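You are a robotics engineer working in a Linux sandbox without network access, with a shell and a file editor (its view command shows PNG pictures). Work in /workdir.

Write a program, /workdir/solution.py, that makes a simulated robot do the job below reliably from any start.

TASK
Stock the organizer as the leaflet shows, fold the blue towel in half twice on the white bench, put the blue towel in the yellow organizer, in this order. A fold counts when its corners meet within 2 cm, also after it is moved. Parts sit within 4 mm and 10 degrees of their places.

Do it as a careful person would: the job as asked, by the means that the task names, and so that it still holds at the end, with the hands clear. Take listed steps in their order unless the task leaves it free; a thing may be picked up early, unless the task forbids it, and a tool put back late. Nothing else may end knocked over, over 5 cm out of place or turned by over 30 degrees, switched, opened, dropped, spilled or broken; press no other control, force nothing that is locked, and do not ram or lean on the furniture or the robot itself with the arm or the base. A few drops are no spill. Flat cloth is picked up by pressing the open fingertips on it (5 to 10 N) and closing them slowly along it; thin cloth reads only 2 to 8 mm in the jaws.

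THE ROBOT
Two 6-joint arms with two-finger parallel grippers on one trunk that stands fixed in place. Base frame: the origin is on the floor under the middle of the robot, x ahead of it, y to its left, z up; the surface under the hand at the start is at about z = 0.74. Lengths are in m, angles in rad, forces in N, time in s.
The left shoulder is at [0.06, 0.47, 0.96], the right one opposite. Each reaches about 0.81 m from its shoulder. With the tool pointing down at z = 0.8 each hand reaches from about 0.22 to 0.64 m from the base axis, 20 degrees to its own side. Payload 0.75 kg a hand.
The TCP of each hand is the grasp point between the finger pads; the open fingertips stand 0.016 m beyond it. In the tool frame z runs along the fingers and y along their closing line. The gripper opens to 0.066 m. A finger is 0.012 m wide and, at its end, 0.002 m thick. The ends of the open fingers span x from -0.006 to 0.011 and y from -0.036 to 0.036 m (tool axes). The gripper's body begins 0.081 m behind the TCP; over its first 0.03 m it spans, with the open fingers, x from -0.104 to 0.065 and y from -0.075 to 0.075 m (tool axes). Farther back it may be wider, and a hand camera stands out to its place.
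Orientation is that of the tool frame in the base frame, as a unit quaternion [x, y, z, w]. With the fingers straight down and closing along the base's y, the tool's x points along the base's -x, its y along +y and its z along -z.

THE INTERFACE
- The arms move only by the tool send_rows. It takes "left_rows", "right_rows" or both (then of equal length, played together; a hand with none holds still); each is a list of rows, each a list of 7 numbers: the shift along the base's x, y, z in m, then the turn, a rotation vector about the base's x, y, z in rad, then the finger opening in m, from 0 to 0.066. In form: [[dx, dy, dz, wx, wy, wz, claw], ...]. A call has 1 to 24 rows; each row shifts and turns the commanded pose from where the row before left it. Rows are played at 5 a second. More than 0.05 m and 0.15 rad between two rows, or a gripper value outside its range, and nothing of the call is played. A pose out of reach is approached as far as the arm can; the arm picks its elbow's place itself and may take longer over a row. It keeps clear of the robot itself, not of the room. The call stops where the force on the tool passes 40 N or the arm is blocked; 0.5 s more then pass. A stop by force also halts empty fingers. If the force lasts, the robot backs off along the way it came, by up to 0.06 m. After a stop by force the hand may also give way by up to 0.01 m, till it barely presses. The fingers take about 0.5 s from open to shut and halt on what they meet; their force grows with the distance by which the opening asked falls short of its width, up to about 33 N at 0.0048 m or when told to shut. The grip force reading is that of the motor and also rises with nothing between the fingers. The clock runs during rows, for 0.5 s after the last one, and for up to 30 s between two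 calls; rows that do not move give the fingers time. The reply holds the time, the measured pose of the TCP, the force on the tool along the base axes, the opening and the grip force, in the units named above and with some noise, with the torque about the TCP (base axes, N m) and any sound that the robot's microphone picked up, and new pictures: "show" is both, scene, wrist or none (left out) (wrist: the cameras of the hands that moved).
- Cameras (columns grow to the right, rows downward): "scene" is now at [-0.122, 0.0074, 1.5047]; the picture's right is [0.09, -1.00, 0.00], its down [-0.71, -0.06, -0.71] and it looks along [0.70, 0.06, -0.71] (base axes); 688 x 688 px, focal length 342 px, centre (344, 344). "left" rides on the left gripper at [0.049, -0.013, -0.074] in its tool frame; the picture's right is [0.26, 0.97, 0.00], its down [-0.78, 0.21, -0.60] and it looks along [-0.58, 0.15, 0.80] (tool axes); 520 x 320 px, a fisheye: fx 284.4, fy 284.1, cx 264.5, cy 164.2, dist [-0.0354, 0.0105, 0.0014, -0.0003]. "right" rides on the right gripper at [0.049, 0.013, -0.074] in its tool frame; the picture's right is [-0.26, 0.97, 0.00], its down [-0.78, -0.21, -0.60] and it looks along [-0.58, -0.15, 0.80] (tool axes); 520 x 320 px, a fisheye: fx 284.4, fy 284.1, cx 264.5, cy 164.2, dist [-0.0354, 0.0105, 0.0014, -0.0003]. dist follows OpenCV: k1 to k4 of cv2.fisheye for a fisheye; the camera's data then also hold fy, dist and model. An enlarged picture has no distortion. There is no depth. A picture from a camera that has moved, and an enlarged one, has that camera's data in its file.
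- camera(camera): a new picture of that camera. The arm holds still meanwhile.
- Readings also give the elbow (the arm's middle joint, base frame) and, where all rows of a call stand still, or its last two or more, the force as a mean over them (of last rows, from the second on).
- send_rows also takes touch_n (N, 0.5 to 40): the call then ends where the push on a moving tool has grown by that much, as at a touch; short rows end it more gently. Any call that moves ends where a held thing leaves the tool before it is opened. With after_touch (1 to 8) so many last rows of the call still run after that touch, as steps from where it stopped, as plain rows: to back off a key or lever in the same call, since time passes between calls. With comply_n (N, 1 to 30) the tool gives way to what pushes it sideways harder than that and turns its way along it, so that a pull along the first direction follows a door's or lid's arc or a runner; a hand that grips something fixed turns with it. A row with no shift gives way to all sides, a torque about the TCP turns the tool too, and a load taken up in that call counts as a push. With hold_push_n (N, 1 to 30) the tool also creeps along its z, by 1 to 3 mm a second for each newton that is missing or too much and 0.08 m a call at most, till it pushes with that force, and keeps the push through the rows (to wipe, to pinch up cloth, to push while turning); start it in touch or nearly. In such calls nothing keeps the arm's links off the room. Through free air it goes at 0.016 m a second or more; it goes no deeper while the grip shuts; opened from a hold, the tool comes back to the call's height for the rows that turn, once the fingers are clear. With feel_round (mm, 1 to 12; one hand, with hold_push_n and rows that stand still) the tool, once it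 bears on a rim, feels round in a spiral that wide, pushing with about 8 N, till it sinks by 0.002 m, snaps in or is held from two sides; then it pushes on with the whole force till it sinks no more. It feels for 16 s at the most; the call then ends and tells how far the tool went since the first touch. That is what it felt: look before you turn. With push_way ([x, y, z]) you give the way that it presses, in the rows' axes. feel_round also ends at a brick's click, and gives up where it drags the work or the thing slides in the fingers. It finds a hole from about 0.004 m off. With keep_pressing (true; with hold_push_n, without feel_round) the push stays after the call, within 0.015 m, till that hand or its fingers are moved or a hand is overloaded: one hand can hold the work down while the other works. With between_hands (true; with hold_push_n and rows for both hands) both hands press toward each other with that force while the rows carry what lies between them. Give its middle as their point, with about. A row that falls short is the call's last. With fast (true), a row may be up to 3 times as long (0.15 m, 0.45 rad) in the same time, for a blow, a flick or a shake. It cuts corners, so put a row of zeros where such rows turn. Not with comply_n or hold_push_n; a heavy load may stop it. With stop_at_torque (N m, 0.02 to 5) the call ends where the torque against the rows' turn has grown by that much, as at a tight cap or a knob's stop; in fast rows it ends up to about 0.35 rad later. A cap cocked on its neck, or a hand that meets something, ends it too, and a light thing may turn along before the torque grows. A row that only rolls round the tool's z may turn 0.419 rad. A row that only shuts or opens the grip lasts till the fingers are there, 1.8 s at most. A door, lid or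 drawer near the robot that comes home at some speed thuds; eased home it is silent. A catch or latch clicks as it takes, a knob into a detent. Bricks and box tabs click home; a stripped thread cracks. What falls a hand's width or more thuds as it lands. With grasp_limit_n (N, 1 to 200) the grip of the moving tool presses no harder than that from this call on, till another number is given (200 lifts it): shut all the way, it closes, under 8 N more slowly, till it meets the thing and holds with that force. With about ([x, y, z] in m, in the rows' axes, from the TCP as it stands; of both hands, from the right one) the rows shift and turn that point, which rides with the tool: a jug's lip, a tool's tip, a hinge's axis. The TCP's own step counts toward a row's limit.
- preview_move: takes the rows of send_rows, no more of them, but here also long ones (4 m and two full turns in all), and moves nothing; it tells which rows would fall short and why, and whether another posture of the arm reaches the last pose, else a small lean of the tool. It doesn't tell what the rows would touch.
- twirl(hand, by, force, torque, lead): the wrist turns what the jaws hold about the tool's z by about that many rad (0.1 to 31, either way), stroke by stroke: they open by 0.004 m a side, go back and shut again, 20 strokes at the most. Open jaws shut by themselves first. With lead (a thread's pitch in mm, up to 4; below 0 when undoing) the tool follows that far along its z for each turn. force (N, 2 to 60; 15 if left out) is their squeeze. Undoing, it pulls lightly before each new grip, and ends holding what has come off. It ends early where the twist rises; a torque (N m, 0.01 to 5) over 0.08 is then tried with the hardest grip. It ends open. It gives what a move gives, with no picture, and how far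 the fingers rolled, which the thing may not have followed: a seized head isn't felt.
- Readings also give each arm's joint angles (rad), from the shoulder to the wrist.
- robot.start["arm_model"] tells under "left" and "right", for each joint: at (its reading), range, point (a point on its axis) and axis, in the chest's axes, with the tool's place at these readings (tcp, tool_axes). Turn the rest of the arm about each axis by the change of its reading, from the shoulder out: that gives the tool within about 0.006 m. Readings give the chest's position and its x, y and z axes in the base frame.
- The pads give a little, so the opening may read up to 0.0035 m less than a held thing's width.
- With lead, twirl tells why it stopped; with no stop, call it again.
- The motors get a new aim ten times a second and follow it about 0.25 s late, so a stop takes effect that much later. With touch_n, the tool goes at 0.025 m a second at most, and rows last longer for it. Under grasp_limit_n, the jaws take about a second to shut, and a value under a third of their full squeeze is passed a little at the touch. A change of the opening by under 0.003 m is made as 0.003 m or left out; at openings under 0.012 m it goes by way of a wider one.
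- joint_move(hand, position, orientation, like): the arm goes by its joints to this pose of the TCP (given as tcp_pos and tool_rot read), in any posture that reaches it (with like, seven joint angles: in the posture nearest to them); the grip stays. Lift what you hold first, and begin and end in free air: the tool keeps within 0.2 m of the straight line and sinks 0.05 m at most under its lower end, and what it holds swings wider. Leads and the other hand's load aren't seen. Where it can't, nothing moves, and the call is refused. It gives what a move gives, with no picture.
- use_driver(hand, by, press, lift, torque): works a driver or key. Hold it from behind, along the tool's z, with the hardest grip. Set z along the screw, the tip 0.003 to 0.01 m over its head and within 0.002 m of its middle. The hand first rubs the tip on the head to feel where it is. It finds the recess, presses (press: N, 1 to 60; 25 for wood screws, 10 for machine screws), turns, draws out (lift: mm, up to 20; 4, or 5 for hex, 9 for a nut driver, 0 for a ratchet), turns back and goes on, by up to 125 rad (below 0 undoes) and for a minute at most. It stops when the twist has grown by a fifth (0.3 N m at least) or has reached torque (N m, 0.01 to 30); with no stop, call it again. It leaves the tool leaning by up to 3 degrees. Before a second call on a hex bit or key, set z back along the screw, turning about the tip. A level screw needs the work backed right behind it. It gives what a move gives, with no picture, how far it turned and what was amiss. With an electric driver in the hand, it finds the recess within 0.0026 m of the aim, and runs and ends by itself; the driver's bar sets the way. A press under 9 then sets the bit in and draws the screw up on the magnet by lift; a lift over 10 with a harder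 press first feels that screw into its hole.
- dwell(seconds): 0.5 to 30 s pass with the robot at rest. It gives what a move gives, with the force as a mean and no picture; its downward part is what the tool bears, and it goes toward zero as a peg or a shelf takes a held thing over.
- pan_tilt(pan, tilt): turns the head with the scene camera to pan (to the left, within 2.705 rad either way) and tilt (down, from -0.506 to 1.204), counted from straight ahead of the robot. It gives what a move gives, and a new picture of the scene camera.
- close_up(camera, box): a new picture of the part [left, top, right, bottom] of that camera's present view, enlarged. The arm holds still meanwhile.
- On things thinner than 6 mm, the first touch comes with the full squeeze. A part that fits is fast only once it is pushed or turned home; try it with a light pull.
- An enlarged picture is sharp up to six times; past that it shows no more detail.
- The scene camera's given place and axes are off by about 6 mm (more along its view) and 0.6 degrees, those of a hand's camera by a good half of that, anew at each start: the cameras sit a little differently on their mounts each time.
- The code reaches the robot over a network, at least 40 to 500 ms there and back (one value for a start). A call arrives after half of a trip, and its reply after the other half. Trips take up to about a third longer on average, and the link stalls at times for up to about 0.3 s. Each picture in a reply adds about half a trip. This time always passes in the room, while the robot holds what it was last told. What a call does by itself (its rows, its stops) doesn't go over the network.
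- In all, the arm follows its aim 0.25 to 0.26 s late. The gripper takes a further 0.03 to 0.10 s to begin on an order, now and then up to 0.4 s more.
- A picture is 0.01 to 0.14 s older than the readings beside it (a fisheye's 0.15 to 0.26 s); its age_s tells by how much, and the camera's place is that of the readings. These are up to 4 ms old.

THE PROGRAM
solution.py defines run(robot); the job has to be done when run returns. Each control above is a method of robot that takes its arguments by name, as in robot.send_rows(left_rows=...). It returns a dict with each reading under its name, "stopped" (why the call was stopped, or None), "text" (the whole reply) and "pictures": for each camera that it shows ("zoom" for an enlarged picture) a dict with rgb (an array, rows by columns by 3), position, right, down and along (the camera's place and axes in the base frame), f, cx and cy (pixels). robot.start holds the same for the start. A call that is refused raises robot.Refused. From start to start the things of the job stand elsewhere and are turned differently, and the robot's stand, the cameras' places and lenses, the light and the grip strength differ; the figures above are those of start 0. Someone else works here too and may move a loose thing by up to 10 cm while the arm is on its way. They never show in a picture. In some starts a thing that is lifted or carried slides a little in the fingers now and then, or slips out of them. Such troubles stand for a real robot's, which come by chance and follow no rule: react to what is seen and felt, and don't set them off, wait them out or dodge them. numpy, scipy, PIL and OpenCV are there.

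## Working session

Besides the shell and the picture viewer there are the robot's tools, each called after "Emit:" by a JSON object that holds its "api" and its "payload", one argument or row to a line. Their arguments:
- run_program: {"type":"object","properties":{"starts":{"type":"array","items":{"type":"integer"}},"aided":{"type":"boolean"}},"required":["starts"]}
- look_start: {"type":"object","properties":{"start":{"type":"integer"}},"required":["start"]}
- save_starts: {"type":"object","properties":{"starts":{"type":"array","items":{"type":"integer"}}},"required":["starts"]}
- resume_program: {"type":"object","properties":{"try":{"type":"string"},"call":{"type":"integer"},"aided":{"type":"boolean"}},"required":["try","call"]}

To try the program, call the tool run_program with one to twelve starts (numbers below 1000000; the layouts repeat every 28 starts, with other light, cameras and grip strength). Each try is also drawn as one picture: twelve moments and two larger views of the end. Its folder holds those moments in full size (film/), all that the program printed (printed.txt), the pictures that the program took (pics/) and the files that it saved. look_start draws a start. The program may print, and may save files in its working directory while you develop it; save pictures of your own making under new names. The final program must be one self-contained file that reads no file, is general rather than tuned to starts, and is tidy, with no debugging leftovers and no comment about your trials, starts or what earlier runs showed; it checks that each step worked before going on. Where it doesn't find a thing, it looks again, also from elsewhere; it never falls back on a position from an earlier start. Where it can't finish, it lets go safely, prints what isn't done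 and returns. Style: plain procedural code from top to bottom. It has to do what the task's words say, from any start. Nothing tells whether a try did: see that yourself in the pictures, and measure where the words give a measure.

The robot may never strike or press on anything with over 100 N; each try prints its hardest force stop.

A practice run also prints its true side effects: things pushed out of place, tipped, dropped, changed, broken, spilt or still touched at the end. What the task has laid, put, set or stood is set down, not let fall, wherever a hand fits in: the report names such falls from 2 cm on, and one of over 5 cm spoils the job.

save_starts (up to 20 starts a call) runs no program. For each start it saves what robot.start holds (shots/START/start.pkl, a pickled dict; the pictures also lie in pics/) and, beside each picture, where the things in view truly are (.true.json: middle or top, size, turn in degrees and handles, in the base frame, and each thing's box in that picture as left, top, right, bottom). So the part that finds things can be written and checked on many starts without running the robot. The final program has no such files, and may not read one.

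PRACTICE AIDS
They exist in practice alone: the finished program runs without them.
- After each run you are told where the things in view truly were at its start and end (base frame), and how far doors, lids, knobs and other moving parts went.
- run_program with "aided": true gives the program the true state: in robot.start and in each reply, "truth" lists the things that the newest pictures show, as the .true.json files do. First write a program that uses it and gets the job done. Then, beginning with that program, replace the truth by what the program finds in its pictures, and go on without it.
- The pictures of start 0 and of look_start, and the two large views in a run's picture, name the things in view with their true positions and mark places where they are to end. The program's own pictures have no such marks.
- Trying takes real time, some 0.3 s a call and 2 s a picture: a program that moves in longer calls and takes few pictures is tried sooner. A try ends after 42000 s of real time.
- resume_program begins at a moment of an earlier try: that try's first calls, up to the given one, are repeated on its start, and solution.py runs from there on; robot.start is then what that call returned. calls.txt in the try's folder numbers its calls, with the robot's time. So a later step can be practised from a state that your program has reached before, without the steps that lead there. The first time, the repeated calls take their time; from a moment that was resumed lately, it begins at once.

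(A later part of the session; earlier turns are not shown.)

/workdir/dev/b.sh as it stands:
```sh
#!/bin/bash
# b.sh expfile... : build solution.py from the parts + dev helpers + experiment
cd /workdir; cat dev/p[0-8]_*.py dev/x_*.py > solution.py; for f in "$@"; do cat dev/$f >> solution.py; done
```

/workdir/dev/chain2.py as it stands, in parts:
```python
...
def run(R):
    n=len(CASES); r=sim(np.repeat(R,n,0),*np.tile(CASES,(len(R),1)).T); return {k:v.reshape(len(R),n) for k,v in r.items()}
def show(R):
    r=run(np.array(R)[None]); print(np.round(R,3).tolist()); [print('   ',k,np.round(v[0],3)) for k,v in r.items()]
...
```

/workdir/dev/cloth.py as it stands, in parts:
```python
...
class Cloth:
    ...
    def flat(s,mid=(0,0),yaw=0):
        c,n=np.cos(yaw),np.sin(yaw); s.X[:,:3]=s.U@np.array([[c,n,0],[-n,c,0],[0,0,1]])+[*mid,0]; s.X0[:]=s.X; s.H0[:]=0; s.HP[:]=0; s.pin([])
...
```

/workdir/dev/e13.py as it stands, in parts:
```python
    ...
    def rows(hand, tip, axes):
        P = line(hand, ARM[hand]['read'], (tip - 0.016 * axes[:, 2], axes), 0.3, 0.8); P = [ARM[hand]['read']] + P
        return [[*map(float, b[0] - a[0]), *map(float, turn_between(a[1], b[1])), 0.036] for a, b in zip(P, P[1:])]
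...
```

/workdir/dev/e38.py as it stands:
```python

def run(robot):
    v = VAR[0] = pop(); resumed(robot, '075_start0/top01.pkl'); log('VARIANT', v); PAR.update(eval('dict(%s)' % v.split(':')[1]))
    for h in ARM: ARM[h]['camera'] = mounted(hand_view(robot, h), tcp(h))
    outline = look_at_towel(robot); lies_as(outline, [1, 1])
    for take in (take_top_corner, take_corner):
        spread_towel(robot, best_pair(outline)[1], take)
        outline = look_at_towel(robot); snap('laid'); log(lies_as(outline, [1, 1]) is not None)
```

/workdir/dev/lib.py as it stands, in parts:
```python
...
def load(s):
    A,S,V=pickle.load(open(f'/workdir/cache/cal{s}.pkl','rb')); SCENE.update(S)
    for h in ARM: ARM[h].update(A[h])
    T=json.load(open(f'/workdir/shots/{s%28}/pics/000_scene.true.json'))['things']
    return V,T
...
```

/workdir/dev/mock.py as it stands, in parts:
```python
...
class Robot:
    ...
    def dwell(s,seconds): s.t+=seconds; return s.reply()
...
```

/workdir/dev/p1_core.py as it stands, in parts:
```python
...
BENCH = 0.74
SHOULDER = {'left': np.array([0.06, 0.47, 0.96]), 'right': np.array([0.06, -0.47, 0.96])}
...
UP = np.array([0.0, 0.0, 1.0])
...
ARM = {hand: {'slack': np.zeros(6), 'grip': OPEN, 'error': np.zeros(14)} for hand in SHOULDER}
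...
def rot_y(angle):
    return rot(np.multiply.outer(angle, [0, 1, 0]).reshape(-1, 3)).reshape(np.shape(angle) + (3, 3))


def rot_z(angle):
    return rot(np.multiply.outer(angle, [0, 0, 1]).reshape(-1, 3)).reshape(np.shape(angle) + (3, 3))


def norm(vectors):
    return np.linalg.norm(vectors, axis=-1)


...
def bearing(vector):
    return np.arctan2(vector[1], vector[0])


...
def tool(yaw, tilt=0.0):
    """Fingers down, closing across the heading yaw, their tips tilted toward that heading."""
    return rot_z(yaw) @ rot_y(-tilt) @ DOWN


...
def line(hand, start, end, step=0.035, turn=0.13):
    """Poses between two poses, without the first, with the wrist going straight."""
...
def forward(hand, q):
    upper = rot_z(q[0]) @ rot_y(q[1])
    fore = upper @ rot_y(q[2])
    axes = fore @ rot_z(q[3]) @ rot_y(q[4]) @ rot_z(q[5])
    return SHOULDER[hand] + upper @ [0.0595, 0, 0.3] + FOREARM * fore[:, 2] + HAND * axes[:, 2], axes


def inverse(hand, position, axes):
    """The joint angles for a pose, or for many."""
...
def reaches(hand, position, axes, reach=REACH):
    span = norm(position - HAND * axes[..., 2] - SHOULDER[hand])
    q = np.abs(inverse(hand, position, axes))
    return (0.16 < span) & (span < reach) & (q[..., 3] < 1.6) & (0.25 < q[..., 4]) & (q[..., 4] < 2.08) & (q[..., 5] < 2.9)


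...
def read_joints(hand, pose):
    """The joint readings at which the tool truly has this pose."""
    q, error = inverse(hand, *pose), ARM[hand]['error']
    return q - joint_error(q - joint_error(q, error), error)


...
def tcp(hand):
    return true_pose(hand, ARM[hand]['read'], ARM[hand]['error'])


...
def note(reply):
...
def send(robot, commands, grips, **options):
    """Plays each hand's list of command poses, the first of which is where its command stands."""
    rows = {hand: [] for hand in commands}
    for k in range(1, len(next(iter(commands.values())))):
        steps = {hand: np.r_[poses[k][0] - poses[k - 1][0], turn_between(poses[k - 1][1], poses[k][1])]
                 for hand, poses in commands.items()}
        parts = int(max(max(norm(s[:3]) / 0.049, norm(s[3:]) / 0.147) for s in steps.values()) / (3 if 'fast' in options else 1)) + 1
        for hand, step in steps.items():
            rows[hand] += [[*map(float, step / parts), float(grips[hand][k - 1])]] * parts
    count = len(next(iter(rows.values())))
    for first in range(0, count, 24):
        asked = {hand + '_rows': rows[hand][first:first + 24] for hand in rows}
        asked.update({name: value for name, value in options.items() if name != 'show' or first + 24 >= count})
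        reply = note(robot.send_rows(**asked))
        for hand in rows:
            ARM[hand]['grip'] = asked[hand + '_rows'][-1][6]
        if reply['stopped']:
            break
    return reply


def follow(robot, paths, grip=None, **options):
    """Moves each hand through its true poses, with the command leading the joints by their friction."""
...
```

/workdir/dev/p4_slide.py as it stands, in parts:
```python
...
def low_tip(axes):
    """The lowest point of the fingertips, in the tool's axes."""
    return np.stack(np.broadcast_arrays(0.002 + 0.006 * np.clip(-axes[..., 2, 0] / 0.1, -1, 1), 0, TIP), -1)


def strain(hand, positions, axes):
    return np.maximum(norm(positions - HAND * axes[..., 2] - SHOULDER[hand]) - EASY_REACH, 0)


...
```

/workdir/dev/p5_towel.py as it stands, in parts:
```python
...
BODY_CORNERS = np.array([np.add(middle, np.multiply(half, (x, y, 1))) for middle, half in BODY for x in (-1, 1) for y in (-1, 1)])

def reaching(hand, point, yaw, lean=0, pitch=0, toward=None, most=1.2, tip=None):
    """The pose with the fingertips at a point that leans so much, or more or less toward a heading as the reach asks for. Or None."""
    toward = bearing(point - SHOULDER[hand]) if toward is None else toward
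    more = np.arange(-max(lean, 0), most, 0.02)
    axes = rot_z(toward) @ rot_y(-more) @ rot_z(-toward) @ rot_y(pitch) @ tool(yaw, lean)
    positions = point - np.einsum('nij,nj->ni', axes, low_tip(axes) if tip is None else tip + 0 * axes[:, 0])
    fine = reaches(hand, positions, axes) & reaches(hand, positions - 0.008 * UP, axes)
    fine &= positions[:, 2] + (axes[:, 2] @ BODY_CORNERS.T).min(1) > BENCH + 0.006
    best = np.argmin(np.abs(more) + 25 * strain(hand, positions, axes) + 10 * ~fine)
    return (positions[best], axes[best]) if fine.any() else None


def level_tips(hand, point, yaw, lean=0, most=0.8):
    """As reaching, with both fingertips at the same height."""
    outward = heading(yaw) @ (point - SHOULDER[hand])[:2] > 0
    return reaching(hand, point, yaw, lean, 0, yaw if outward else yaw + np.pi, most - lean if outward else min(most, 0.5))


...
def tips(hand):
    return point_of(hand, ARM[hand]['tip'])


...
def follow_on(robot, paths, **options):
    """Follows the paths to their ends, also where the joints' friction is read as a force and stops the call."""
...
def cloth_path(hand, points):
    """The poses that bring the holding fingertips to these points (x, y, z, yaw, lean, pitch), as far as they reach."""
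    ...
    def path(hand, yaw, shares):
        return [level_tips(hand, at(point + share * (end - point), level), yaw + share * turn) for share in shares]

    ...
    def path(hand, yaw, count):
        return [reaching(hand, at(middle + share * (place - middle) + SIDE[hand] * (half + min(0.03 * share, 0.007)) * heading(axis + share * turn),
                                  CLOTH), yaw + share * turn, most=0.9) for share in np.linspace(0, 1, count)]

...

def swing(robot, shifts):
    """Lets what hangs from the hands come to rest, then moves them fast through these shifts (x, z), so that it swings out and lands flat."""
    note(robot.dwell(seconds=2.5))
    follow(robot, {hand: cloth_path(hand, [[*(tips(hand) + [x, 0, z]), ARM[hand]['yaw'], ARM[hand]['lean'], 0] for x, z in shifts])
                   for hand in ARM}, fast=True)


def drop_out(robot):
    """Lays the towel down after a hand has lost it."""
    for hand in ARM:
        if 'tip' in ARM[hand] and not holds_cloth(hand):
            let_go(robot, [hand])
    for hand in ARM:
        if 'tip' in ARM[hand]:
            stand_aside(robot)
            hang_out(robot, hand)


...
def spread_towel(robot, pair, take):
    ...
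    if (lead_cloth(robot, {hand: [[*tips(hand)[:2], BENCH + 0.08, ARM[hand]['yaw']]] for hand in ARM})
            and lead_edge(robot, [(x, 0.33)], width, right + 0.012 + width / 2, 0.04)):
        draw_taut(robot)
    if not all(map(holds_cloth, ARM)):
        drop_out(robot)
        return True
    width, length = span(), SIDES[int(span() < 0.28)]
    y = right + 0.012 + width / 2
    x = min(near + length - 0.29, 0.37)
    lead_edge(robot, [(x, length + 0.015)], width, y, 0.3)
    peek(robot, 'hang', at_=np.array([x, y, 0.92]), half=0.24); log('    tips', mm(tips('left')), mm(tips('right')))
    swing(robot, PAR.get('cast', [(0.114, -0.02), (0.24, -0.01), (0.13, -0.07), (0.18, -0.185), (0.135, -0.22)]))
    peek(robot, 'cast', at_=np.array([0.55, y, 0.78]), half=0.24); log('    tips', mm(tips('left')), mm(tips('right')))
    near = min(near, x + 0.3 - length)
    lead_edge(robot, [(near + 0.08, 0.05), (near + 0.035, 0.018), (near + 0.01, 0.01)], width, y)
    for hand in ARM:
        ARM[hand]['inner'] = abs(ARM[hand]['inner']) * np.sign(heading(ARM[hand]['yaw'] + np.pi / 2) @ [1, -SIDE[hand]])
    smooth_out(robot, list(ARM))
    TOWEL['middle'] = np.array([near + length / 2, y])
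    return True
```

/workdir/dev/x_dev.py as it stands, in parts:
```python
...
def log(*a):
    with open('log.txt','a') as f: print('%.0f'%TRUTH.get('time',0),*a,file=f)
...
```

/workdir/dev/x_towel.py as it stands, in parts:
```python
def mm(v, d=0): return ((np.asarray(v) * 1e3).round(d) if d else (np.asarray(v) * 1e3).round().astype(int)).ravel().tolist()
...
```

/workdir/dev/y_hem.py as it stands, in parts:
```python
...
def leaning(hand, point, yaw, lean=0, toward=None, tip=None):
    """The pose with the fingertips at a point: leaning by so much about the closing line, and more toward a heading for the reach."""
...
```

View /workdir/view/a.png

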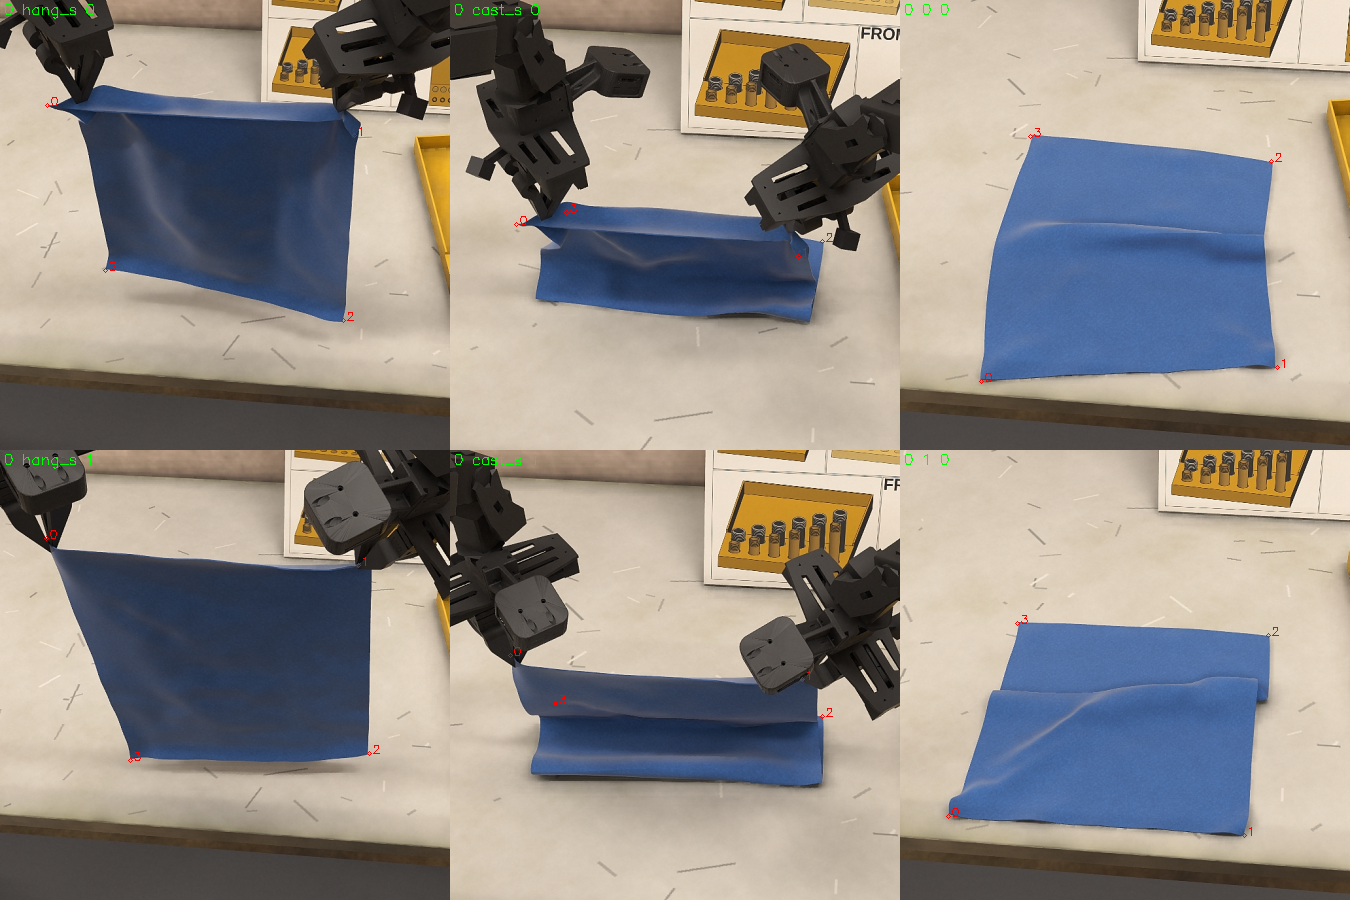

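```bash
cd /workdir; grep -h -A1 dwell runs/075_start0/calls.txt | tail -6;  grep -h -A1 dwell runs/076_start0/calls.txt | tail -6; sed -n 20,130p dev/p1_core.py; cat dev/lib.py | head -40
```

```text
--
83 186.7 s dwell
84 188.5 s send_rows
--
123 261.2 s dwell
124 263.0 s send_rows
--
157 316.1 s dwell
158 318.2 s send_rows
--
183 374.2 s dwell
184 376.6 s send_rows
ARM = {hand: {'slack': np.zeros(6), 'grip': OPEN, 'error': np.zeros(14)} for hand in SHOULDER}
SCENE = {'error': np.zeros(6)}


class GiveUp(Exception):
    """A step can't be finished."""


# ---------------------------------------------------------------- geometry

def rot(vector):
    return Rotation.from_rotvec(vector).as_matrix()


def rot_y(angle):
    return rot(np.multiply.outer(angle, [0, 1, 0]).reshape(-1, 3)).reshape(np.shape(angle) + (3, 3))


def rot_z(angle):
    return rot(np.multiply.outer(angle, [0, 0, 1]).reshape(-1, 3)).reshape(np.shape(angle) + (3, 3))


def norm(vectors):
    return np.linalg.norm(vectors, axis=-1)


def unit(vectors):
    return vectors / np.maximum(norm(vectors), 1e-12)[..., None]


def wrap(angle):
    return (angle + np.pi) % (2 * np.pi) - np.pi


def bearing(vector):
    return np.arctan2(vector[1], vector[0])


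def heading(angle):
    return np.array([np.cos(angle), np.sin(angle)])


def at(point, z):
    return np.array([point[0], point[1], z])


def tool(yaw, tilt=0.0):
    """Fingers down, closing across the heading yaw, their tips tilted toward that heading."""
    return rot_z(yaw) @ rot_y(-tilt) @ DOWN


def turn_between(a, b):
    return Rotation.from_matrix(b @ a.T).as_rotvec()


def yaw_of(hand, pose):
    """The hand's yaw, counted so that it lies within the wrist's range round the arm's own bearing."""
    outward = bearing(pose[0] - HAND * pose[1][:, 2] - SHOULDER[hand])
    return outward + wrap(bearing(pose[1][:, 1]) - np.pi / 2 - outward)


def line(hand, start, end, step=0.035, turn=0.13):
    """Poses between two poses, without the first, with the wrist going straight."""
    wrist, swing = start[0] - HAND * start[1][:, 2], yaw_of(hand, end) - yaw_of(hand, start)
    shift, lean = end[0] - HAND * end[1][:, 2] - wrist, turn_between(start[1], rot_z(-swing) @ end[1])
    count = max(1, int(np.ceil(max(norm(end[0] - start[0]) / step, np.hypot(swing, norm(lean)) / turn))))
    shares = np.arange(1, count + 1) / count
    turned = rot_z(swing * shares) @ rot(np.outer(shares, lean)) @ start[1]
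    return list(zip(wrist + np.outer(shares, shift) + HAND * turned[..., 2], turned))


# ---------------------------------------------------------------- the arm's model

def forward(hand, q):
    upper = rot_z(q[0]) @ rot_y(q[1])
    fore = upper @ rot_y(q[2])
    axes = fore @ rot_z(q[3]) @ rot_y(q[4]) @ rot_z(q[5])
    return SHOULDER[hand] + upper @ [0.0595, 0, 0.3] + FOREARM * fore[:, 2] + HAND * axes[:, 2], axes


def inverse(hand, position, axes):
    """The joint angles for a pose, or for many."""
    wrist = position - HAND * axes[..., 2] - SHOULDER[hand]
    fold = np.arccos(np.clip((norm(wrist) ** 2 - UPPER_ARM ** 2 - FOREARM ** 2) / (2 * UPPER_ARM * FOREARM), -1, 1))
    waist = np.arctan2(wrist[..., 1], wrist[..., 0])
    pitch = (np.arctan2(norm(wrist[..., :2]), wrist[..., 2]) + fold
             - np.arctan2(FOREARM * np.sin(fold), UPPER_ARM + FOREARM * np.cos(fold)))
    rest = np.swapaxes(rot_z(waist) @ rot_y(pitch), -1, -2) @ axes
    return np.stack([waist, pitch - fold - BEND, fold + BEND, np.arctan2(rest[..., 1, 2], rest[..., 0, 2]),
                     np.arccos(np.clip(rest[..., 2, 2], -1, 1)), np.arctan2(rest[..., 2, 1], -rest[..., 2, 0])], -1)


def reaches(hand, position, axes, reach=REACH):
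    span = norm(position - HAND * axes[..., 2] - SHOULDER[hand])
    q = np.abs(inverse(hand, position, axes))
    return (0.16 < span) & (span < reach) & (q[..., 3] < 1.6) & (0.25 < q[..., 4]) & (q[..., 4] < 2.08) & (q[..., 5] < 2.9)


def joint_error(q, error):
    """How far the joints truly are from their readings: an offset each, and a sag under the arm's weight."""
    upper, fore, hand = np.sin([q[1] + BEND, q[1] + q[2], q[1] + q[2] + q[4]])
    sag = error[12:14] * [(upper + 0.7 * fore + 0.15 * hand) / 1.5 - 0.8, fore + 0.2 * hand - 1]
    return error[:6] + [0, sag[0], sag[1], 0, 0, 0]


def true_pose(hand, read, error):
    q = inverse(hand, *read)
    return forward(hand, q + joint_error(q, error))


def read_joints(hand, pose):
import sys,pickle,glob,json
exec(open('/workdir/dev/p1_core.py').read()); exec(open('/workdir/dev/p2_see.py').read()); exec(open('/workdir/dev/p3_stock.py').read())
np.set_printoptions(precision=4,suppress=True,linewidth=200)
def load(s):
    A,S,V=pickle.load(open(f'/workdir/cache/cal{s}.pkl','rb')); SCENE.update(S)
    for h in ARM: ARM[h].update(A[h])
    T=json.load(open(f'/workdir/shots/{s%28}/pics/000_scene.true.json'))['things']
    return V,T
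def sheet(ims,cols,fn='/workdir/view/a.png'):
    h=max(i.shape[0] for i in ims); w=max(i.shape[1] for i in ims)
    ims=[cv2.copyMakeBorder(np.ascontiguousarray(i),0,h-i.shape[0],0,w-i.shape[1],0) for i in ims]; ims+=[ims[0]*0]*(-len(ims)%cols)
    cv2.imwrite(fn,np.vstack([np.hstack(ims[i:i+cols]) for i in range(0,len(ims),cols)])[...,::-1])

def mm(v): return (np.asarray(v) * 1e3).round().astype(int).ravel().tolist()
```

```bash
cd /workdir; cat > dev/chain3.py <<'E'
import chain2
from chain2 import *
chain2.CASES=np.array([(.30,.05,.4),(.30,.05,1.3),(.26,.05,.7),(.28,.075,.7),(.315,.033,.7)])
rng=np.random.default_rng(int(sys.argv[1])); stroke=float(sys.argv[2]); target=float(sys.argv[3]); ang=float(sys.argv[4])
m=np.array([(.1,0),(stroke,-.02),(stroke-.06,-.06),(stroke-.08,-.16),(stroke-.1,-.24)]); s=np.full(m.shape,.035)
for g in range(11):
    R=m+s*rng.standard_normal((120,)+m.shape); R[...,1]=np.clip(R[...,1],-.27,0.0); R[...,0]=np.clip(R[...,0],-.1,stroke)
    R[:,2:,0]=np.minimum.accumulate(R[:,2:,0],1); R[:,1:,1]=np.minimum.accumulate(R[:,1:,1],1); r=run(R)
    d=np.diff(np.concatenate([0*R[:,:1],R],1),axis=1); step=np.linalg.norm(d,axis=2)+.02*(d[...,0]<0)
    cost=(np.abs(r['tip']-target)+3*r['slack']+.004*np.maximum(ang-np.nan_to_num(r['ang']),0)+.1*np.maximum(np.nan_to_num(r['vx'],nan=2)+.25,0)+np.maximum(.1-r['lying'],0)+2*np.maximum(r['far']-target-.06,0)).mean(1)+5*np.maximum(step-.132,0).sum(1)
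    o=np.argsort(cost)[:12]; m=R[o].mean(0); s=R[o].std(0)+.003
print(stroke,target,cost[o[0]]); show(m)
E
cd dev; (timeout 280 python3 chain3.py 0 0.22 0.31 75 > /tmp/c1.txt &  timeout 280 python3 chain3.py 1 0.26 0.35 80 > /tmp/c2.txt; wait); cat /tmp/c1.txt /tmp/c2.txt
```

```text
0.22 0.31 0.029488177895204033
[[0.093, -0.012], [0.215, -0.009], [0.127, -0.059], [0.127, -0.183], [0.11, -0.236]]
    ang [85.289 79.166 82.392 73.608 86.99 ]
    vx [-0.508 -0.333 -0.532 -0.678 -0.325]
    vz [-1.157 -0.839 -1.145 -1.285 -0.844]
    tip [0.279 0.287 0.267 0.248 0.305]
    far [0.339 0.316 0.321 0.327 0.335]
    slack [-0.  0.  0. -0. -0.]
    lying [0.175 0.175 0.173 0.14  0.184]
    hand [0.174 0.174 0.174 0.174 0.174]
0.26 0.35 0.04237365725368049
[[0.121, -0.013], [0.243, -0.007], [0.158, -0.066], [0.156, -0.185], [0.129, -0.252]]
    ang [83.006 78.64  81.131 72.729 86.123]
    vx [-0.59  -0.371 -0.595 -0.737 -0.384]
    vz [-1.252 -0.884 -1.19  -1.326 -0.941]
    tip [0.309 0.321 0.298 0.28  0.337]
    far [0.383 0.358 0.363 0.369 0.379]
    slack [ 0.  0.  0. -0.  0.]
    lying [0.2   0.2   0.195 0.163 0.21 ]
    hand [0.202 0.202 0.202 0.202 0.202]
```

```bash
cd /workdir; python3 - <<'E'
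s=open('dev/p5_towel.py').read()
a=s.index("def swing("); b=s.index("def drop_out")
s=s[:a]+'''def swing(robot, shifts):
    """Lets what hangs from the hands come to rest, then moves them fast through these shifts (x, z), so that it swings out and lands flat."""
    shifts, starts = np.insert(shifts, 1, 0, axis=1), {}
    for hand in ARM:
        ahead = max([np.zeros(3), *shifts], key=lambda shift: shift[0])
        position, axes = cloth_path(hand, [[*(tips(hand) + ahead), ARM[hand]['yaw'], ARM[hand]['lean'], 0]])[0]
        starts[hand] = tips(hand) - axes @ ARM[hand]['tip'], axes
        log('    tilt', hand, np.arccos(-axes[2, 2]), [bool(reaches(hand, starts[hand][0] + shift, axes)) for shift in shifts])
    follow_on(robot, {hand: line(hand, tcp(hand), start, 0.02, 0.08) for hand, start in starts.items()})
    note(robot.dwell(seconds=2.5))
    follow(robot, {hand: [(position + shift, axes) for shift in shifts] for hand, (position, axes) in starts.items()}, fast=True)


'''+s[b:]
s=s.replace("x = min(near + length - 0.29, 0.37)","x = min(near + length - 0.315, 0.36)").replace("[(0.114, -0.02), (0.24, -0.01), (0.13, -0.07), (0.18, -0.185), (0.135, -0.22)]","[(0.12, -0.01), (0.24, -0.01), (0.155, -0.066), (0.15, -0.185), (0.125, -0.25)]")
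open('dev/p5_towel.py','w').write(s)
s=open('dev/p1_core.py').read()
s=s.replace("        for hand, step in steps.items():\n            rows[hand] +=","        if 'fast' in options: log('      row', parts, [mm(s) for s in steps.values()])  #dev\n        for hand, step in steps.items():\n            rows[hand] +=")
open('dev/p1_core.py','w').write(s)
E
echo '["a:way=1"]' > dev/queue.json; dev/b.sh e38.py
```

```text
(no output)
```

Emit:
{"api": "resume_program", "payload": {
  "try": "075_start0",
  "call": 134,
  "aided": true
}}

```text
start 0: the program ran to its end; ended at 408 s after 74 calls; force stops 0; side effects: none; picture: runs/077_start0/film.png
truly, at the start (base frame, m): yellow organizer middle [0.462, 0.026, 0.755], turned -81.0 degrees; brass pipe nipple middle [0.318, -0.196, 0.759], turned -177.0 degrees; brass pipe nipple middle [0.632, -0.241, 0.765], turned 127.0 degrees; brass pipe nipple middle [0.553, -0.187, 0.772], turned 106.0 degrees; brass pipe nipple middle [0.576, -0.286, 0.778], turned -31.0 degrees; brass pipe nipple middle [0.661, -0.173, 0.784], turned -54.0 degrees; brass pipe nipple middle [0.438, -0.279, 0.791], turned -87.0 degrees; black pipe nipple middle [0.552, -0.35, 0.759], turned -84.0 degrees; black pipe nipple middle [0.343, -0.355, 0.765], turned -179.0 degrees; black pipe nipple middle [0.451, -0.177, 0.772], turned -65.0 degrees; black pipe nipple middle [0.296, -0.277, 0.778], turned 66.0 degrees; black pipe nipple middle [0.35, -0.257, 0.784], turned 119.0 degrees; black pipe nipple middle [0.504, -0.215, 0.791], turned 176.0 degrees; blue towel middle [0.475, 0.37, 0.755], its own corners [[0.439, 0.372, 0.741], [0.402, 0.289, 0.764], [0.508, 0.244, 0.741], [0.585, 0.468, 0.741]], 36% lying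 open; white bench top [0.595, 0.215, 0.74], turned -90.0 degrees; yellow organizer top [0.516, 0.034, 0.744], turned -81.0 degrees
truly, at the end (base frame, m): yellow organizer middle [0.509, -0.238, 0.755], turned -81.0 degrees; brass pipe nipple middle [0.318, -0.196, 0.759], turned -177.0 degrees; brass pipe nipple middle [0.654, -0.355, 0.765], turned 128.0 degrees; brass pipe nipple middle [0.58, -0.367, 0.772], turned 111.0 degrees; brass pipe nipple middle [0.601, -0.364, 0.778], turned -8.0 degrees; brass pipe nipple middle [0.694, -0.348, 0.784], turned -63.0 degrees; brass pipe nipple middle [0.456, -0.387, 0.791], turned -92.0 degrees; black pipe nipple middle [0.557, -0.373, 0.759], turned -83.0 degrees; black pipe nipple middle [0.341, -0.359, 0.765], turned 176.0 degrees; black pipe nipple middle [0.485, -0.386, 0.772], turned -69.0 degrees; black pipe nipple middle [0.296, -0.277, 0.778], turned 66.0 degrees; black pipe nipple middle [0.374, -0.403, 0.784], turned 113.0 degrees; black pipe nipple middle [0.532, -0.378, 0.791], turned 171.0 degrees; blue towel middle [0.332, 0.195, 0.746], its own corners [[0.308, 0.28, 0.741], [0.247, 0.02, 0.741], [0.425, 0.104, 0.741], [0.342, 0.374, 0.741]], 54% lying open; white bench top [0.595, 0.215, 0.74], turned -90.0 degrees; yellow organizer top [0.564, -0.229, 0.744], turned -81.0 degrees
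```

```bash
cd /workdir; cut -c1-170 runs/077_start0/log.txt | grep -v "down\|part"; python3 dev/mm.py 077 3 400 0:hang_s:0 0:cast_s:0 0:0 0:hang_s:1 0:cast_s:1 0:1; grep -A1 dwell runs/077_start0/calls.txt | tail -5
```

```text
281 VARIANT a:way=1
281    fit [1, 1] ([295, 315, 293, 312], [7, 1, 2, 1], [2], [286, 10])
281    pinch right effort 0.06 c1[-1,-2,-1]
294     closed ('right', 0.002, 'c1[-26,-15,4]')
294    pinch left effort 0.00 c0[-17,-18,1]
303   STOP row 6 (left hand): the held thing left the tool; the commanded pose is  [-2.9, 2.2, 1.9] [4.2, 8.9, 0.1]
306     closed ('left', 0.002, 'c0[-23,19,12]')
306    spread [290] [225] [0.002, 0.002]
314    hang [295, 270, 1100, 293, 4, 1083, 281, 0, 788, 314, 291, 803] [] 
314     tips [316, 248, 1088] [319, 21, 1085]
314     tilt left 0.3999999999999988 [True, True, True, True, True]
314     tilt right 1.08 [True, True, False, False, False]
320       row 1 [[120, -4, -15, 2, 28, 3], [123, 12, -28, -39, 22, 3]]
320       row 1 [[117, 0, 1, -6, 8, 3], [119, 1, -4, -12, 12, -4]]
320       row 1 [[-89, 2, -47, -3, -26, -13], [-90, -2, -35, 29, -26, 15]]
320       row 1 [[-5, -2, -134, 15, 32, -15], [-6, 5, -142, -13, 17, 19]]
320       row 1 [[-26, 0, -65, -1, 0, -7], [-28, -1, -66, 6, 5, 11]]
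323    cast [413, 268, 844, 426, 3, 804, 489, 2, 741, 503, 286, 741] [] 
323     tips [437, 247, 846] [447, 13, 829]
334 TOP 0 laid 0.36 [397, 262, 746, 417, -10, 741, 489, 2, 741, 503, 286, 741]
334    fit [1, 1] ([307, 130, 298, 122], [15, 19, 14, 12], [23], [408, -28])
334 False
338    nip right seen [5, -7] effort 0.35 c1[10,-1,-1]
349     closed ('right', 0.003, 'c1[-4,5,-1]')
352    nip left seen [-7, -8] effort 0.00 c3[55,-6,-1]
359     closed ('left', 0.0, 'c3[57,13,-5]')
366    nip left seen [1, 6] effort 0.00 c3[60,-2,-1]
373     closed ('left', 0.0018, 'c3[41,20,-6]')
373    spread [307] [294] [0.0018, 0.003]
383    hang [217, 281, 984, 280, 24, 1051, 261, 104, 813, 244, 380, 885] [] 
383     tips [281, 334, 1055] [283, 23, 1052]
383     tilt left 0.04000000000000061 [True, True, True, True, True]
383     tilt right 0.8800000000000001 [True, True, True, False, False]
389       row 1 [[124, -5, -13, 0, 32, 2], [123, 8, -31, -35, 15, -7]]
389       row 1 [[118, -1, 2, -6, 4, 7], [119, 0, -3, -12, 11, -6]]
389       row 1 [[-88, 1, -49, 0, -20, -16], [-90, -2, -36, 30, -23, 18]]
389       row 1 [[-6, 0, -131, 7, 31, -16], [-7, 1, -144, -29, 22, 12]]
389       row 1 [[-27, 0, -65, -4, 2, -8], [-26, 1, -63, 16, -5, 9]]
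392    cast [363, 285, 741, 409, 29, 792, 434, 105, 741, 374, 381, 747] [] 
392     tips [404, 335, 802] [410, 23, 797]
407 TOP 1 laid 0.54 [317, 276, 741, 256, 16, 741, 434, 100, 741, 351, 370, 741]
407    fit [1, 1] ([309, 186, 329, 198], [22, 5, 40, 2], [42], [253, -8])
407 False
159 320.2 s dwell
160 323.3 s send_rows
--
197 389.0 s dwell
198 391.7 s send_rows
```

View /workdir/view/a.png

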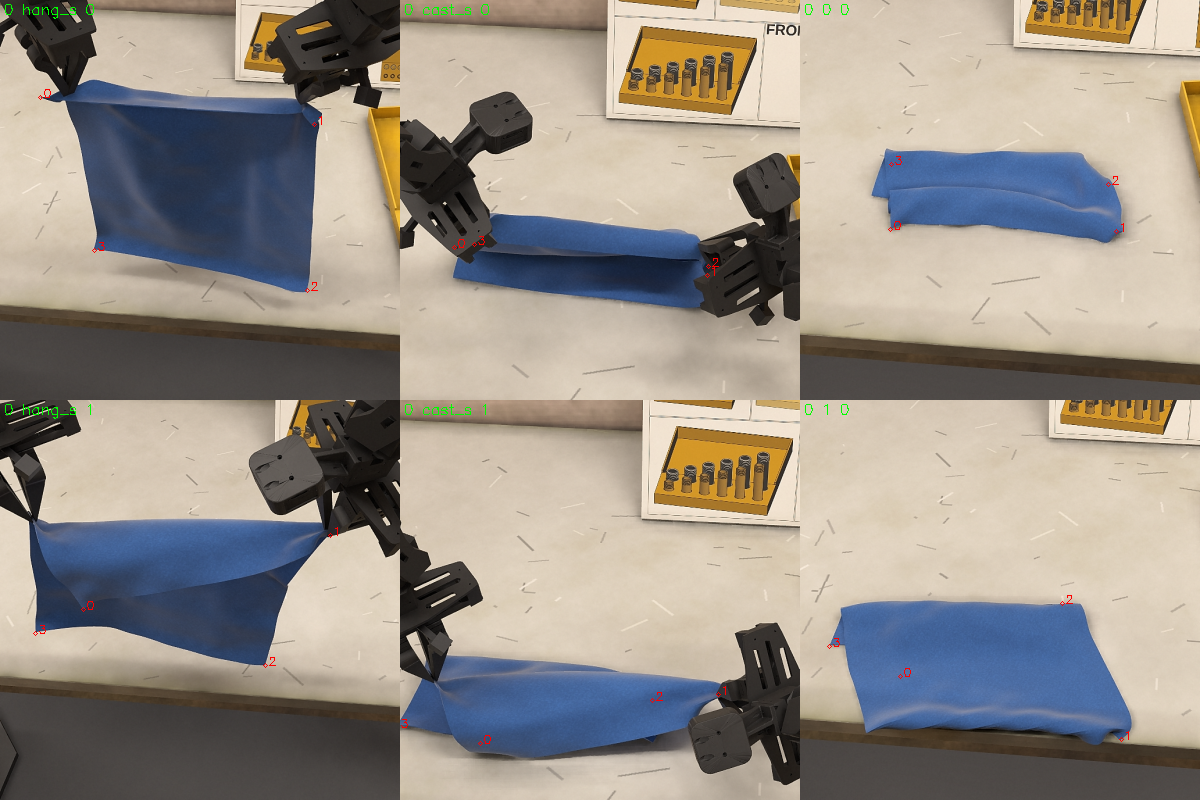

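```bash
cd /workdir; cat > dev/js.py <<'E'
from lib import *
for f in ('p4_slide','p5_towel'): exec(open(f'/workdir/dev/{f}.py').read())
log=print; load(0)
def setup(fn):
    D=pickle.load(open(fn,'rb'))
    for h in ARM:
        ARM[h].update(D['arm'][h]); ARM[h]['read']=forward(h,read_joints(h,D['pose'][h]))
def rows(shifts,const=False):
    out={}
    for h in ARM:
        P=cloth_path(h,[[*(tips(h)+[x,0,z]),ARM[h]['yaw'],ARM[h]['lean'],0] for x,z in [(0,0)]+list(shifts)])
        if const:
            a=P[2][1]; P=[(tips(h)+[x,0,z]-a@ARM[h]['tip'],a) for x,z in [(0,0)]+list(shifts)]
        q=np.array([inverse(h,*p) for p in P]); out[h]=np.abs(np.diff(q,axis=0))/0.2
        print('  ',h,'tilts',np.round([np.arccos(-p[1][2,2]) for p in P],2),'max per joint',np.round(out[h].max(0),2),'per row',np.round(out[h].max(1),2))
    return out
if __name__=='__main__':
    G=[(0.09, 0), (0.18, -0.01), (0.18, -0.01), (0.185, -0.105), (0.185, -0.2)]
    S=[(0.114, -0.02), (0.24, -0.01), (0.13, -0.07), (0.18, -0.185), (0.135, -0.22)]
    T=[(0.12, -0.01), (0.24, -0.01), (0.155, -0.066), (0.15, -0.185), (0.125, -0.25)]
    for fn,sh,c,t in (('076_start0/w002',G,0,1.8),('076_start0/w000',S,0,2.1),('076_start0/w002',S,0,2.4),('077_start0/w000',T,1,3.1),('077_start0/w002',T,1,2.7)):
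        print(fn,t); setup(f'/workdir/runs/{fn}_hang_s.pkl'); rows(sh,c)
E
cd dev; python3 js.py; sed -n 12,19p p1_core.py; grep -n "def strain" -A8 p4_slide.py; python3 - <<'E'
import pickle
s=pickle.load(open('/workdir/shots/0/start.pkl','rb')); 
for j in s['arm_model']['right']['joints'] if 'joints' in s['arm_model']['right'] else [s['arm_model']['right']]: print(j)
E
```

```text
076_start0/w002 1.8
   left tilts [0.  0.  0.2 0.2 0.  0. ] max per joint [0.58 1.4  1.76 0.   1.43 0.58] per row [1.76 0.89 0.   0.81 1.43]
   right tilts [0.5  0.7  0.92 0.92 0.76 0.64] max per joint [0.63 0.73 0.06 0.01 1.53 0.63] per row [1.28 1.53 0.   0.63 0.73]
076_start0/w000 2.1
   left tilts [0.  0.  0.5 0.  0.  0. ] max per joint [0.78 1.75 2.1  0.01 2.69 0.78] per row [2.1  2.69 1.93 1.24 1.52]
   right tilts [0.54 0.74 1.18 0.68 0.66 0.48] max per joint [0.77 1.07 0.1  0.   2.85 0.77] per row [1.43 2.85 2.73 1.07 0.77]
076_start0/w002 2.4
   left tilts [0.    nan 0.42 0.    nan 0.  ] max per joint [0.7  1.76 1.93 0.01 1.95 0.7 ] per row [1.93 1.95 1.28 1.28 1.43]
   right tilts [0.5  0.72 1.14 0.66 0.64 0.46] max per joint [0.78 1.08 0.13 0.03 2.67 0.78] per row [1.64 2.67 2.55 1.08 0.77]
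077_start0/w000 3.1
   left tilts [0.4 0.4 0.4 0.4 0.4 0.4] max per joint [1.24 1.98 3.02 0.48 1.9  1.28] per row [1.53 2.74 3.02 1.9  1.14]
   right tilts [1.08 1.08 1.08 1.08 1.08 1.08] max per joint [1.32 1.47 2.44 9.24 1.36 9.36] per row [2.62 2.78 2.98 9.36 1.52]
077_start0/w002 2.7
   left tilts [0.04 0.04 0.04 0.04 0.04 0.04] max per joint [0.88 2.12 3.14 0.03 1.89 0.88] per row [1.77 2.98 3.14 1.89 1.16]
   right tilts [0.88 0.88 0.88 0.88 0.88 0.88] max per joint [1.33 1.37 2.32 5.53 1.38 5.75] per row [2.18 2.19 2.32 3.77 5.75]
UPPER_ARM, BEND, FOREARM, HAND = np.hypot(0.0595, 0.3), np.arctan2(0.0595, 0.3), 0.3, 0.1998
REACH = 0.59                 # the farthest that the wrist is sent from the shoulder
TIP = 0.016                  # the fingertips beyond the TCP
OPEN = 0.066
DOWN = np.diag([-1.0, 1.0, -1.0])
UP = np.array([0.0, 0.0, 1.0])

# What is known of each arm (readings, friction state, calibration) and of the scene camera.
19:def strain(hand, positions, axes):
20-    return np.maximum(norm(positions - HAND * axes[..., 2] - SHOULDER[hand]) - EASY_REACH, 0)
21-
22-
23-def stand_aside(robot):
24-    """Takes the empty hands out of the scene camera's view of the bench's middle."""
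25-    for _ in range(2):
26-        paths = {}
27-        for hand in ARM:
{'at': [0.91001, 0.31678, 0.0, 1.1678, 0.00035, 1.66871, 0.90635], 'range': [[-3.05433, 3.05433], [-1.81514, 1.22173], [0.0, 0.0], [0.03491, 3.10669], [-3.05433, 3.05433], [-1.8326, 2.19911], [-3.05433, 3.05433]], 'point': [[0.06, -0.47, -0.0481], [0.06, -0.47, 0.0], [0.06, -0.47, 0.0], [0.1521, -0.3516, 0.2665], [0.2744, -0.1942, 0.2838], [0.3355, -0.1156, 0.2924], [0.3347, -0.1165, 0.1877]], 'axis': [[0.0, 0.0, 1.0], [-0.7895, 0.6137, 0.0], [0.0, 0.0, 0.0], [-0.7895, 0.6137, 0.0], [0.6114, 0.7866, 0.0863], [-0.7895, 0.6137, 0.0004], [-0.0074, -0.0088, -0.9999]], 'slides': [False, False, False, False, False, False, False], 'tcp': [0.3341, -0.1173, 0.0927], 'tool_axes': [[-1.0, -0.0029, 0.0066], [-0.003, 1.0, -0.0088], [-0.0066, -0.0088, -0.9999]]}/workdir/dev/js.py:15: RuntimeWarning: invalid value encountered in arccos
  print('  ',h,'tilts',np.round([np.arccos(-p[1][2,2]) for p in P],2),'max per joint',np.round(out[h].max(0),2),'per row',np.round(out[h].max(1),2))
```

```bash
cd /workdir; cat > dev/js2.py <<'E'
from js import *
def quick_path(hand, points):
    options = []
    for point in points:
        toward = bearing(point - SHOULDER[hand])
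        axes = rot_z(toward) @ rot_y(-np.arange(-0.3, 1.25, 0.04)) @ rot_z(-toward) @ tool(ARM[hand]['yaw'], ARM[hand]['lean'])
        positions = point - axes @ ARM[hand]['tip']
        joints = inverse(hand, positions, axes)
        options.append((positions, axes, joints, 100 * ~reaches(hand, positions, axes) + 0.1*strain(hand, positions, axes)))
    cost, picks = options[0][3], []
    for before, after in zip(options, options[1:]):
        total = cost + (np.abs(after[2][:, None] - before[2]) ** 4).sum(-1)
        picks.append(total.argmin(1)); cost = total.min(1) + after[3]
    k=[cost.argmin()]
    for p in picks[::-1]: k.insert(0,p[k[0]])
    return [(o[0][i],o[1][i]) for o,i in zip(options,k)], cost.min()
if __name__=='__main__':
  T=[(0.12, -0.01), (0.24, -0.01), (0.155, -0.066), (0.15, -0.185), (0.125, -0.25)]
  U=[(0.1, -0.01), (0.2, -0.01), (0.13, -0.06), (0.125, -0.18), (0.11, -0.24)]
  for fn in ('076_start0/w002','077_start0/w000'):
    setup(f'/workdir/runs/{fn}_hang_s.pkl')
    for x0,dy,S in ((.31,0,T),(.35,0,U),(.39,-.05,U)):
      for h in ARM:
        P,c=quick_path(h,[tips(h)*[0,1,1]+[x0+x,dy,z] for x,z in [(0,0)]+S]); q=np.array([inverse(h,*p) for p in P]); v=np.abs(np.diff(q,axis=0))/.2
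        print(x0,h,round(c,2),'tilts',np.round([np.arccos(min(1,-p[1][2,2])) for p in P],2),'per row',np.round(v.max(1),2),'q4',q[:,4].min().round(2))
E
cd dev; python3 js2.py; grep -n "EASY_REACH =" *.py | head -2
```

```text
0.31 left 0.02 tilts [0.02 0.22 0.46 0.14 0.06 0.18] per row [1.15 1.15 0.95 1.02 0.52] q4 1.21
0.31 right 0.01 tilts [0.7  0.82 1.02 0.74 0.58 0.5 ] per row [0.87 1.17 0.98 0.81 0.36] q4 0.57
0.35 left 0.01 tilts [0.1  0.26 0.46 0.18 0.02 0.1 ] per row [0.94 0.96 0.82 0.99 0.45] q4 1.19
0.35 right 0.01 tilts [0.7  0.82 1.02 0.78 0.62 0.54] per row [0.71 1.04 0.82 0.78 0.41] q4 0.57
0.39 left 0.01 tilts [0.22 0.38 0.58 0.3  0.14 0.06] per row [0.91 1.05 0.89 0.79 0.41] q4 1.08
0.39 right 0.01 tilts [0.7  0.82 1.02 0.78 0.62 0.54] per row [0.84 0.98 0.83 0.79 0.4 ] q4 0.55
0.31 left 0.02 tilts [0.06 0.26 0.5  0.18 0.02 0.1 ] per row [1.12 1.14 0.94 0.85 0.51] q4 1.17
0.31 right 0.01 tilts [0.74 0.86 1.06 0.78 0.62 0.54] per row [0.86 1.17 0.98 0.8  0.36] q4 0.51
0.35 left 0.01 tilts [0.14 0.3  0.5  0.22 0.02 0.06] per row [0.91 0.94 0.84 0.96 0.43] q4 1.19
0.35 right 0.01 tilts [0.7  0.82 1.02 0.78 0.62 0.54] per row [0.71 1.02 0.81 0.77 0.4 ] q4 0.59
0.39 left 0.01 tilts [0.34 0.5  0.7  0.46 0.3  0.22] per row [0.97 0.99 0.89 0.81 0.42] q4 0.9
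0.39 right 0.01 tilts [0.7  0.82 1.02 0.78 0.62 0.54] per row [0.84 1.   0.84 0.78 0.39] q4 0.58
p4_slide.py:6:EASY_REACH = 0.56            # a more stretched arm reads its own friction as a high force
```

```bash
cd /workdir; python3 - <<'E'
s=open('dev/p5_towel.py').read()
a=s.index("def reaching("); b=s.index("def level_tips")
s=s[:a]+'''def leaning(hand, point, axes, toward, angles, tip=None):
    """The poses with the fingertips at a point that lean further by these angles toward a heading, and which of them are possible."""
    axes = rot_z(toward) @ rot_y(-angles) @ rot_z(-toward) @ axes
    positions = point - np.einsum('nij,nj->ni', axes, low_tip(axes) if tip is None else tip + 0 * axes[:, 0])
    fine = reaches(hand, positions, axes) & reaches(hand, positions - 0.008 * UP, axes)
    return positions, axes, fine & (positions[:, 2] + (axes[:, 2] @ BODY_CORNERS.T).min(1) > BENCH + 0.006)


def reaching(hand, point, yaw, lean=0, pitch=0, toward=None, most=1.2, tip=None):
    """The pose with the fingertips at a point that leans so much, or more or less toward a heading as the reach asks for. Or None."""
    toward = bearing(point - SHOULDER[hand]) if toward is None else toward
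    more = np.arange(-max(lean, 0), most, 0.02)
    positions, axes, fine = leaning(hand, point, rot_y(pitch) @ tool(yaw, lean), toward, more, tip)
    best = np.argmin(np.abs(more) + 25 * strain(hand, positions, axes) + 10 * ~fine)
    return (positions[best], axes[best]) if fine.any() else None


'''+s[b:]
a=s.index("def swing("); b=s.index("def drop_out")
s=s[:a]+'''def quick_path(hand, points):
    """The poses through these points of the holding fingertips that ask the least speed of the joints."""
    arm, more = ARM[hand], np.arange(-ARM[hand]['lean'], 1.2, 0.04)
    options = [leaning(hand, point, tool(arm['yaw'], arm['lean']), bearing(point - SHOULDER[hand]), more, arm['tip']) for point in points]
    cost, paths, before = 0 * more, [[]] * len(more), None
    for positions, axes, fine in options:
        joints = inverse(hand, positions, axes)
        total = cost + ((joints[:, None] - (joints if before is None else before)) ** 4).sum(-1)
        paths = [paths[k] + [pose] for k, pose in zip(total.argmin(1), zip(positions, axes))]
        cost, before = total.min(1) + 0.001 * np.abs(more) + 0.1 * strain(hand, positions, axes) + 100 * ~fine, joints
    log('    quick', hand, cost.min(), np.round([np.arccos(min(1, -p[1][2, 2])) for p in paths[cost.argmin()]], 2), np.round(np.abs(np.diff([inverse(hand, *p) for p in paths[cost.argmin()]], axis=0)).max(1) / 0.2, 2))
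    return paths[cost.argmin()]


def swing(robot, shifts):
    """Lets what hangs from the hands come to rest, then moves them fast through these shifts (x, z), so that it swings out and lands flat."""
    paths = {hand: quick_path(hand, [tips(hand) + [x, 0, z] for x, z in [(0, 0), *shifts]]) for hand in ARM}
    follow_on(robot, {hand: line(hand, tcp(hand), path[0], 0.02, 0.08) for hand, path in paths.items()})
    note(robot.dwell(seconds=2.5))
    follow(robot, {hand: path[1:] for hand, path in paths.items()}, fast=True)


'''+s[b:]
open('dev/p5_towel.py','w').write(s)
E
echo '["a:way=1"]' > dev/queue.json; dev/b.sh e38.py
```

```text
(no output)
```

Emit:
{"api": "resume_program", "payload": {
  "try": "075_start0",
  "call": 134,
  "aided": true
}}

```text
start 0: the program ran to its end; ended at 412 s after 75 calls; force stops 0; side effects: none; picture: runs/078_start0/film.png
truly, at the start (base frame, m): yellow organizer middle [0.462, 0.026, 0.755], turned -81.0 degrees; brass pipe nipple middle [0.318, -0.196, 0.759], turned -177.0 degrees; brass pipe nipple middle [0.632, -0.241, 0.765], turned 127.0 degrees; brass pipe nipple middle [0.553, -0.187, 0.772], turned 106.0 degrees; brass pipe nipple middle [0.576, -0.286, 0.778], turned -31.0 degrees; brass pipe nipple middle [0.661, -0.173, 0.784], turned -54.0 degrees; brass pipe nipple middle [0.438, -0.279, 0.791], turned -87.0 degrees; black pipe nipple middle [0.552, -0.35, 0.759], turned -84.0 degrees; black pipe nipple middle [0.343, -0.355, 0.765], turned -179.0 degrees; black pipe nipple middle [0.451, -0.177, 0.772], turned -65.0 degrees; black pipe nipple middle [0.296, -0.277, 0.778], turned 66.0 degrees; black pipe nipple middle [0.35, -0.257, 0.784], turned 119.0 degrees; black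 pipe nipple middle [0.504, -0.215, 0.791], turned 176.0 degrees; blue towel middle [0.475, 0.37, 0.755], its own corners [[0.439, 0.372, 0.741], [0.402, 0.289, 0.764], [0.508, 0.244, 0.741], [0.585, 0.468, 0.741]], 36% lying open; white bench top [0.595, 0.215, 0.74], turned -90.0 degrees; yellow organizer top [0.516, 0.034, 0.744], turned -81.0 degrees
truly, at the end (base frame, m): yellow organizer middle [0.509, -0.238, 0.755], turned -81.0 degrees; brass pipe nipple middle [0.318, -0.196, 0.759], turned -177.0 degrees; brass pipe nipple middle [0.654, -0.355, 0.765], turned 128.0 degrees; brass pipe nipple middle [0.58, -0.367, 0.772], turned 111.0 degrees; brass pipe nipple middle [0.601, -0.364, 0.778], turned -8.0 degrees; brass pipe nipple middle [0.694, -0.348, 0.784], turned -63.0 degrees; brass pipe nipple middle [0.456, -0.387, 0.791], turned -92.0 degrees; black pipe nipple middle [0.557, -0.373, 0.759], turned -83.0 degrees; black pipe nipple middle [0.341, -0.359, 0.765], turned 176.0 degrees; black pipe nipple middle [0.485, -0.386, 0.772], turned -69.0 degrees; black pipe nipple middle [0.296, -0.277, 0.778], turned 66.0 degrees; black pipe nipple middle [0.374, -0.403, 0.784], turned 113.0 degrees; black pipe nipple middle [0.532, -0.378, 0.791], turned 171.0 degrees; blue towel middle [0.415, 0.192, 0.742], its own corners [[0.444, 0.345, 0.743], [0.473, 0.051, 0.741], [0.329, 0.037, 0.744], [0.295, 0.312, 0.743]], 72% lying open; white bench top [0.595, 0.215, 0.74], turned -90.0 degrees; yellow organizer top [0.564, -0.229, 0.744], turned -81.0 degrees
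```

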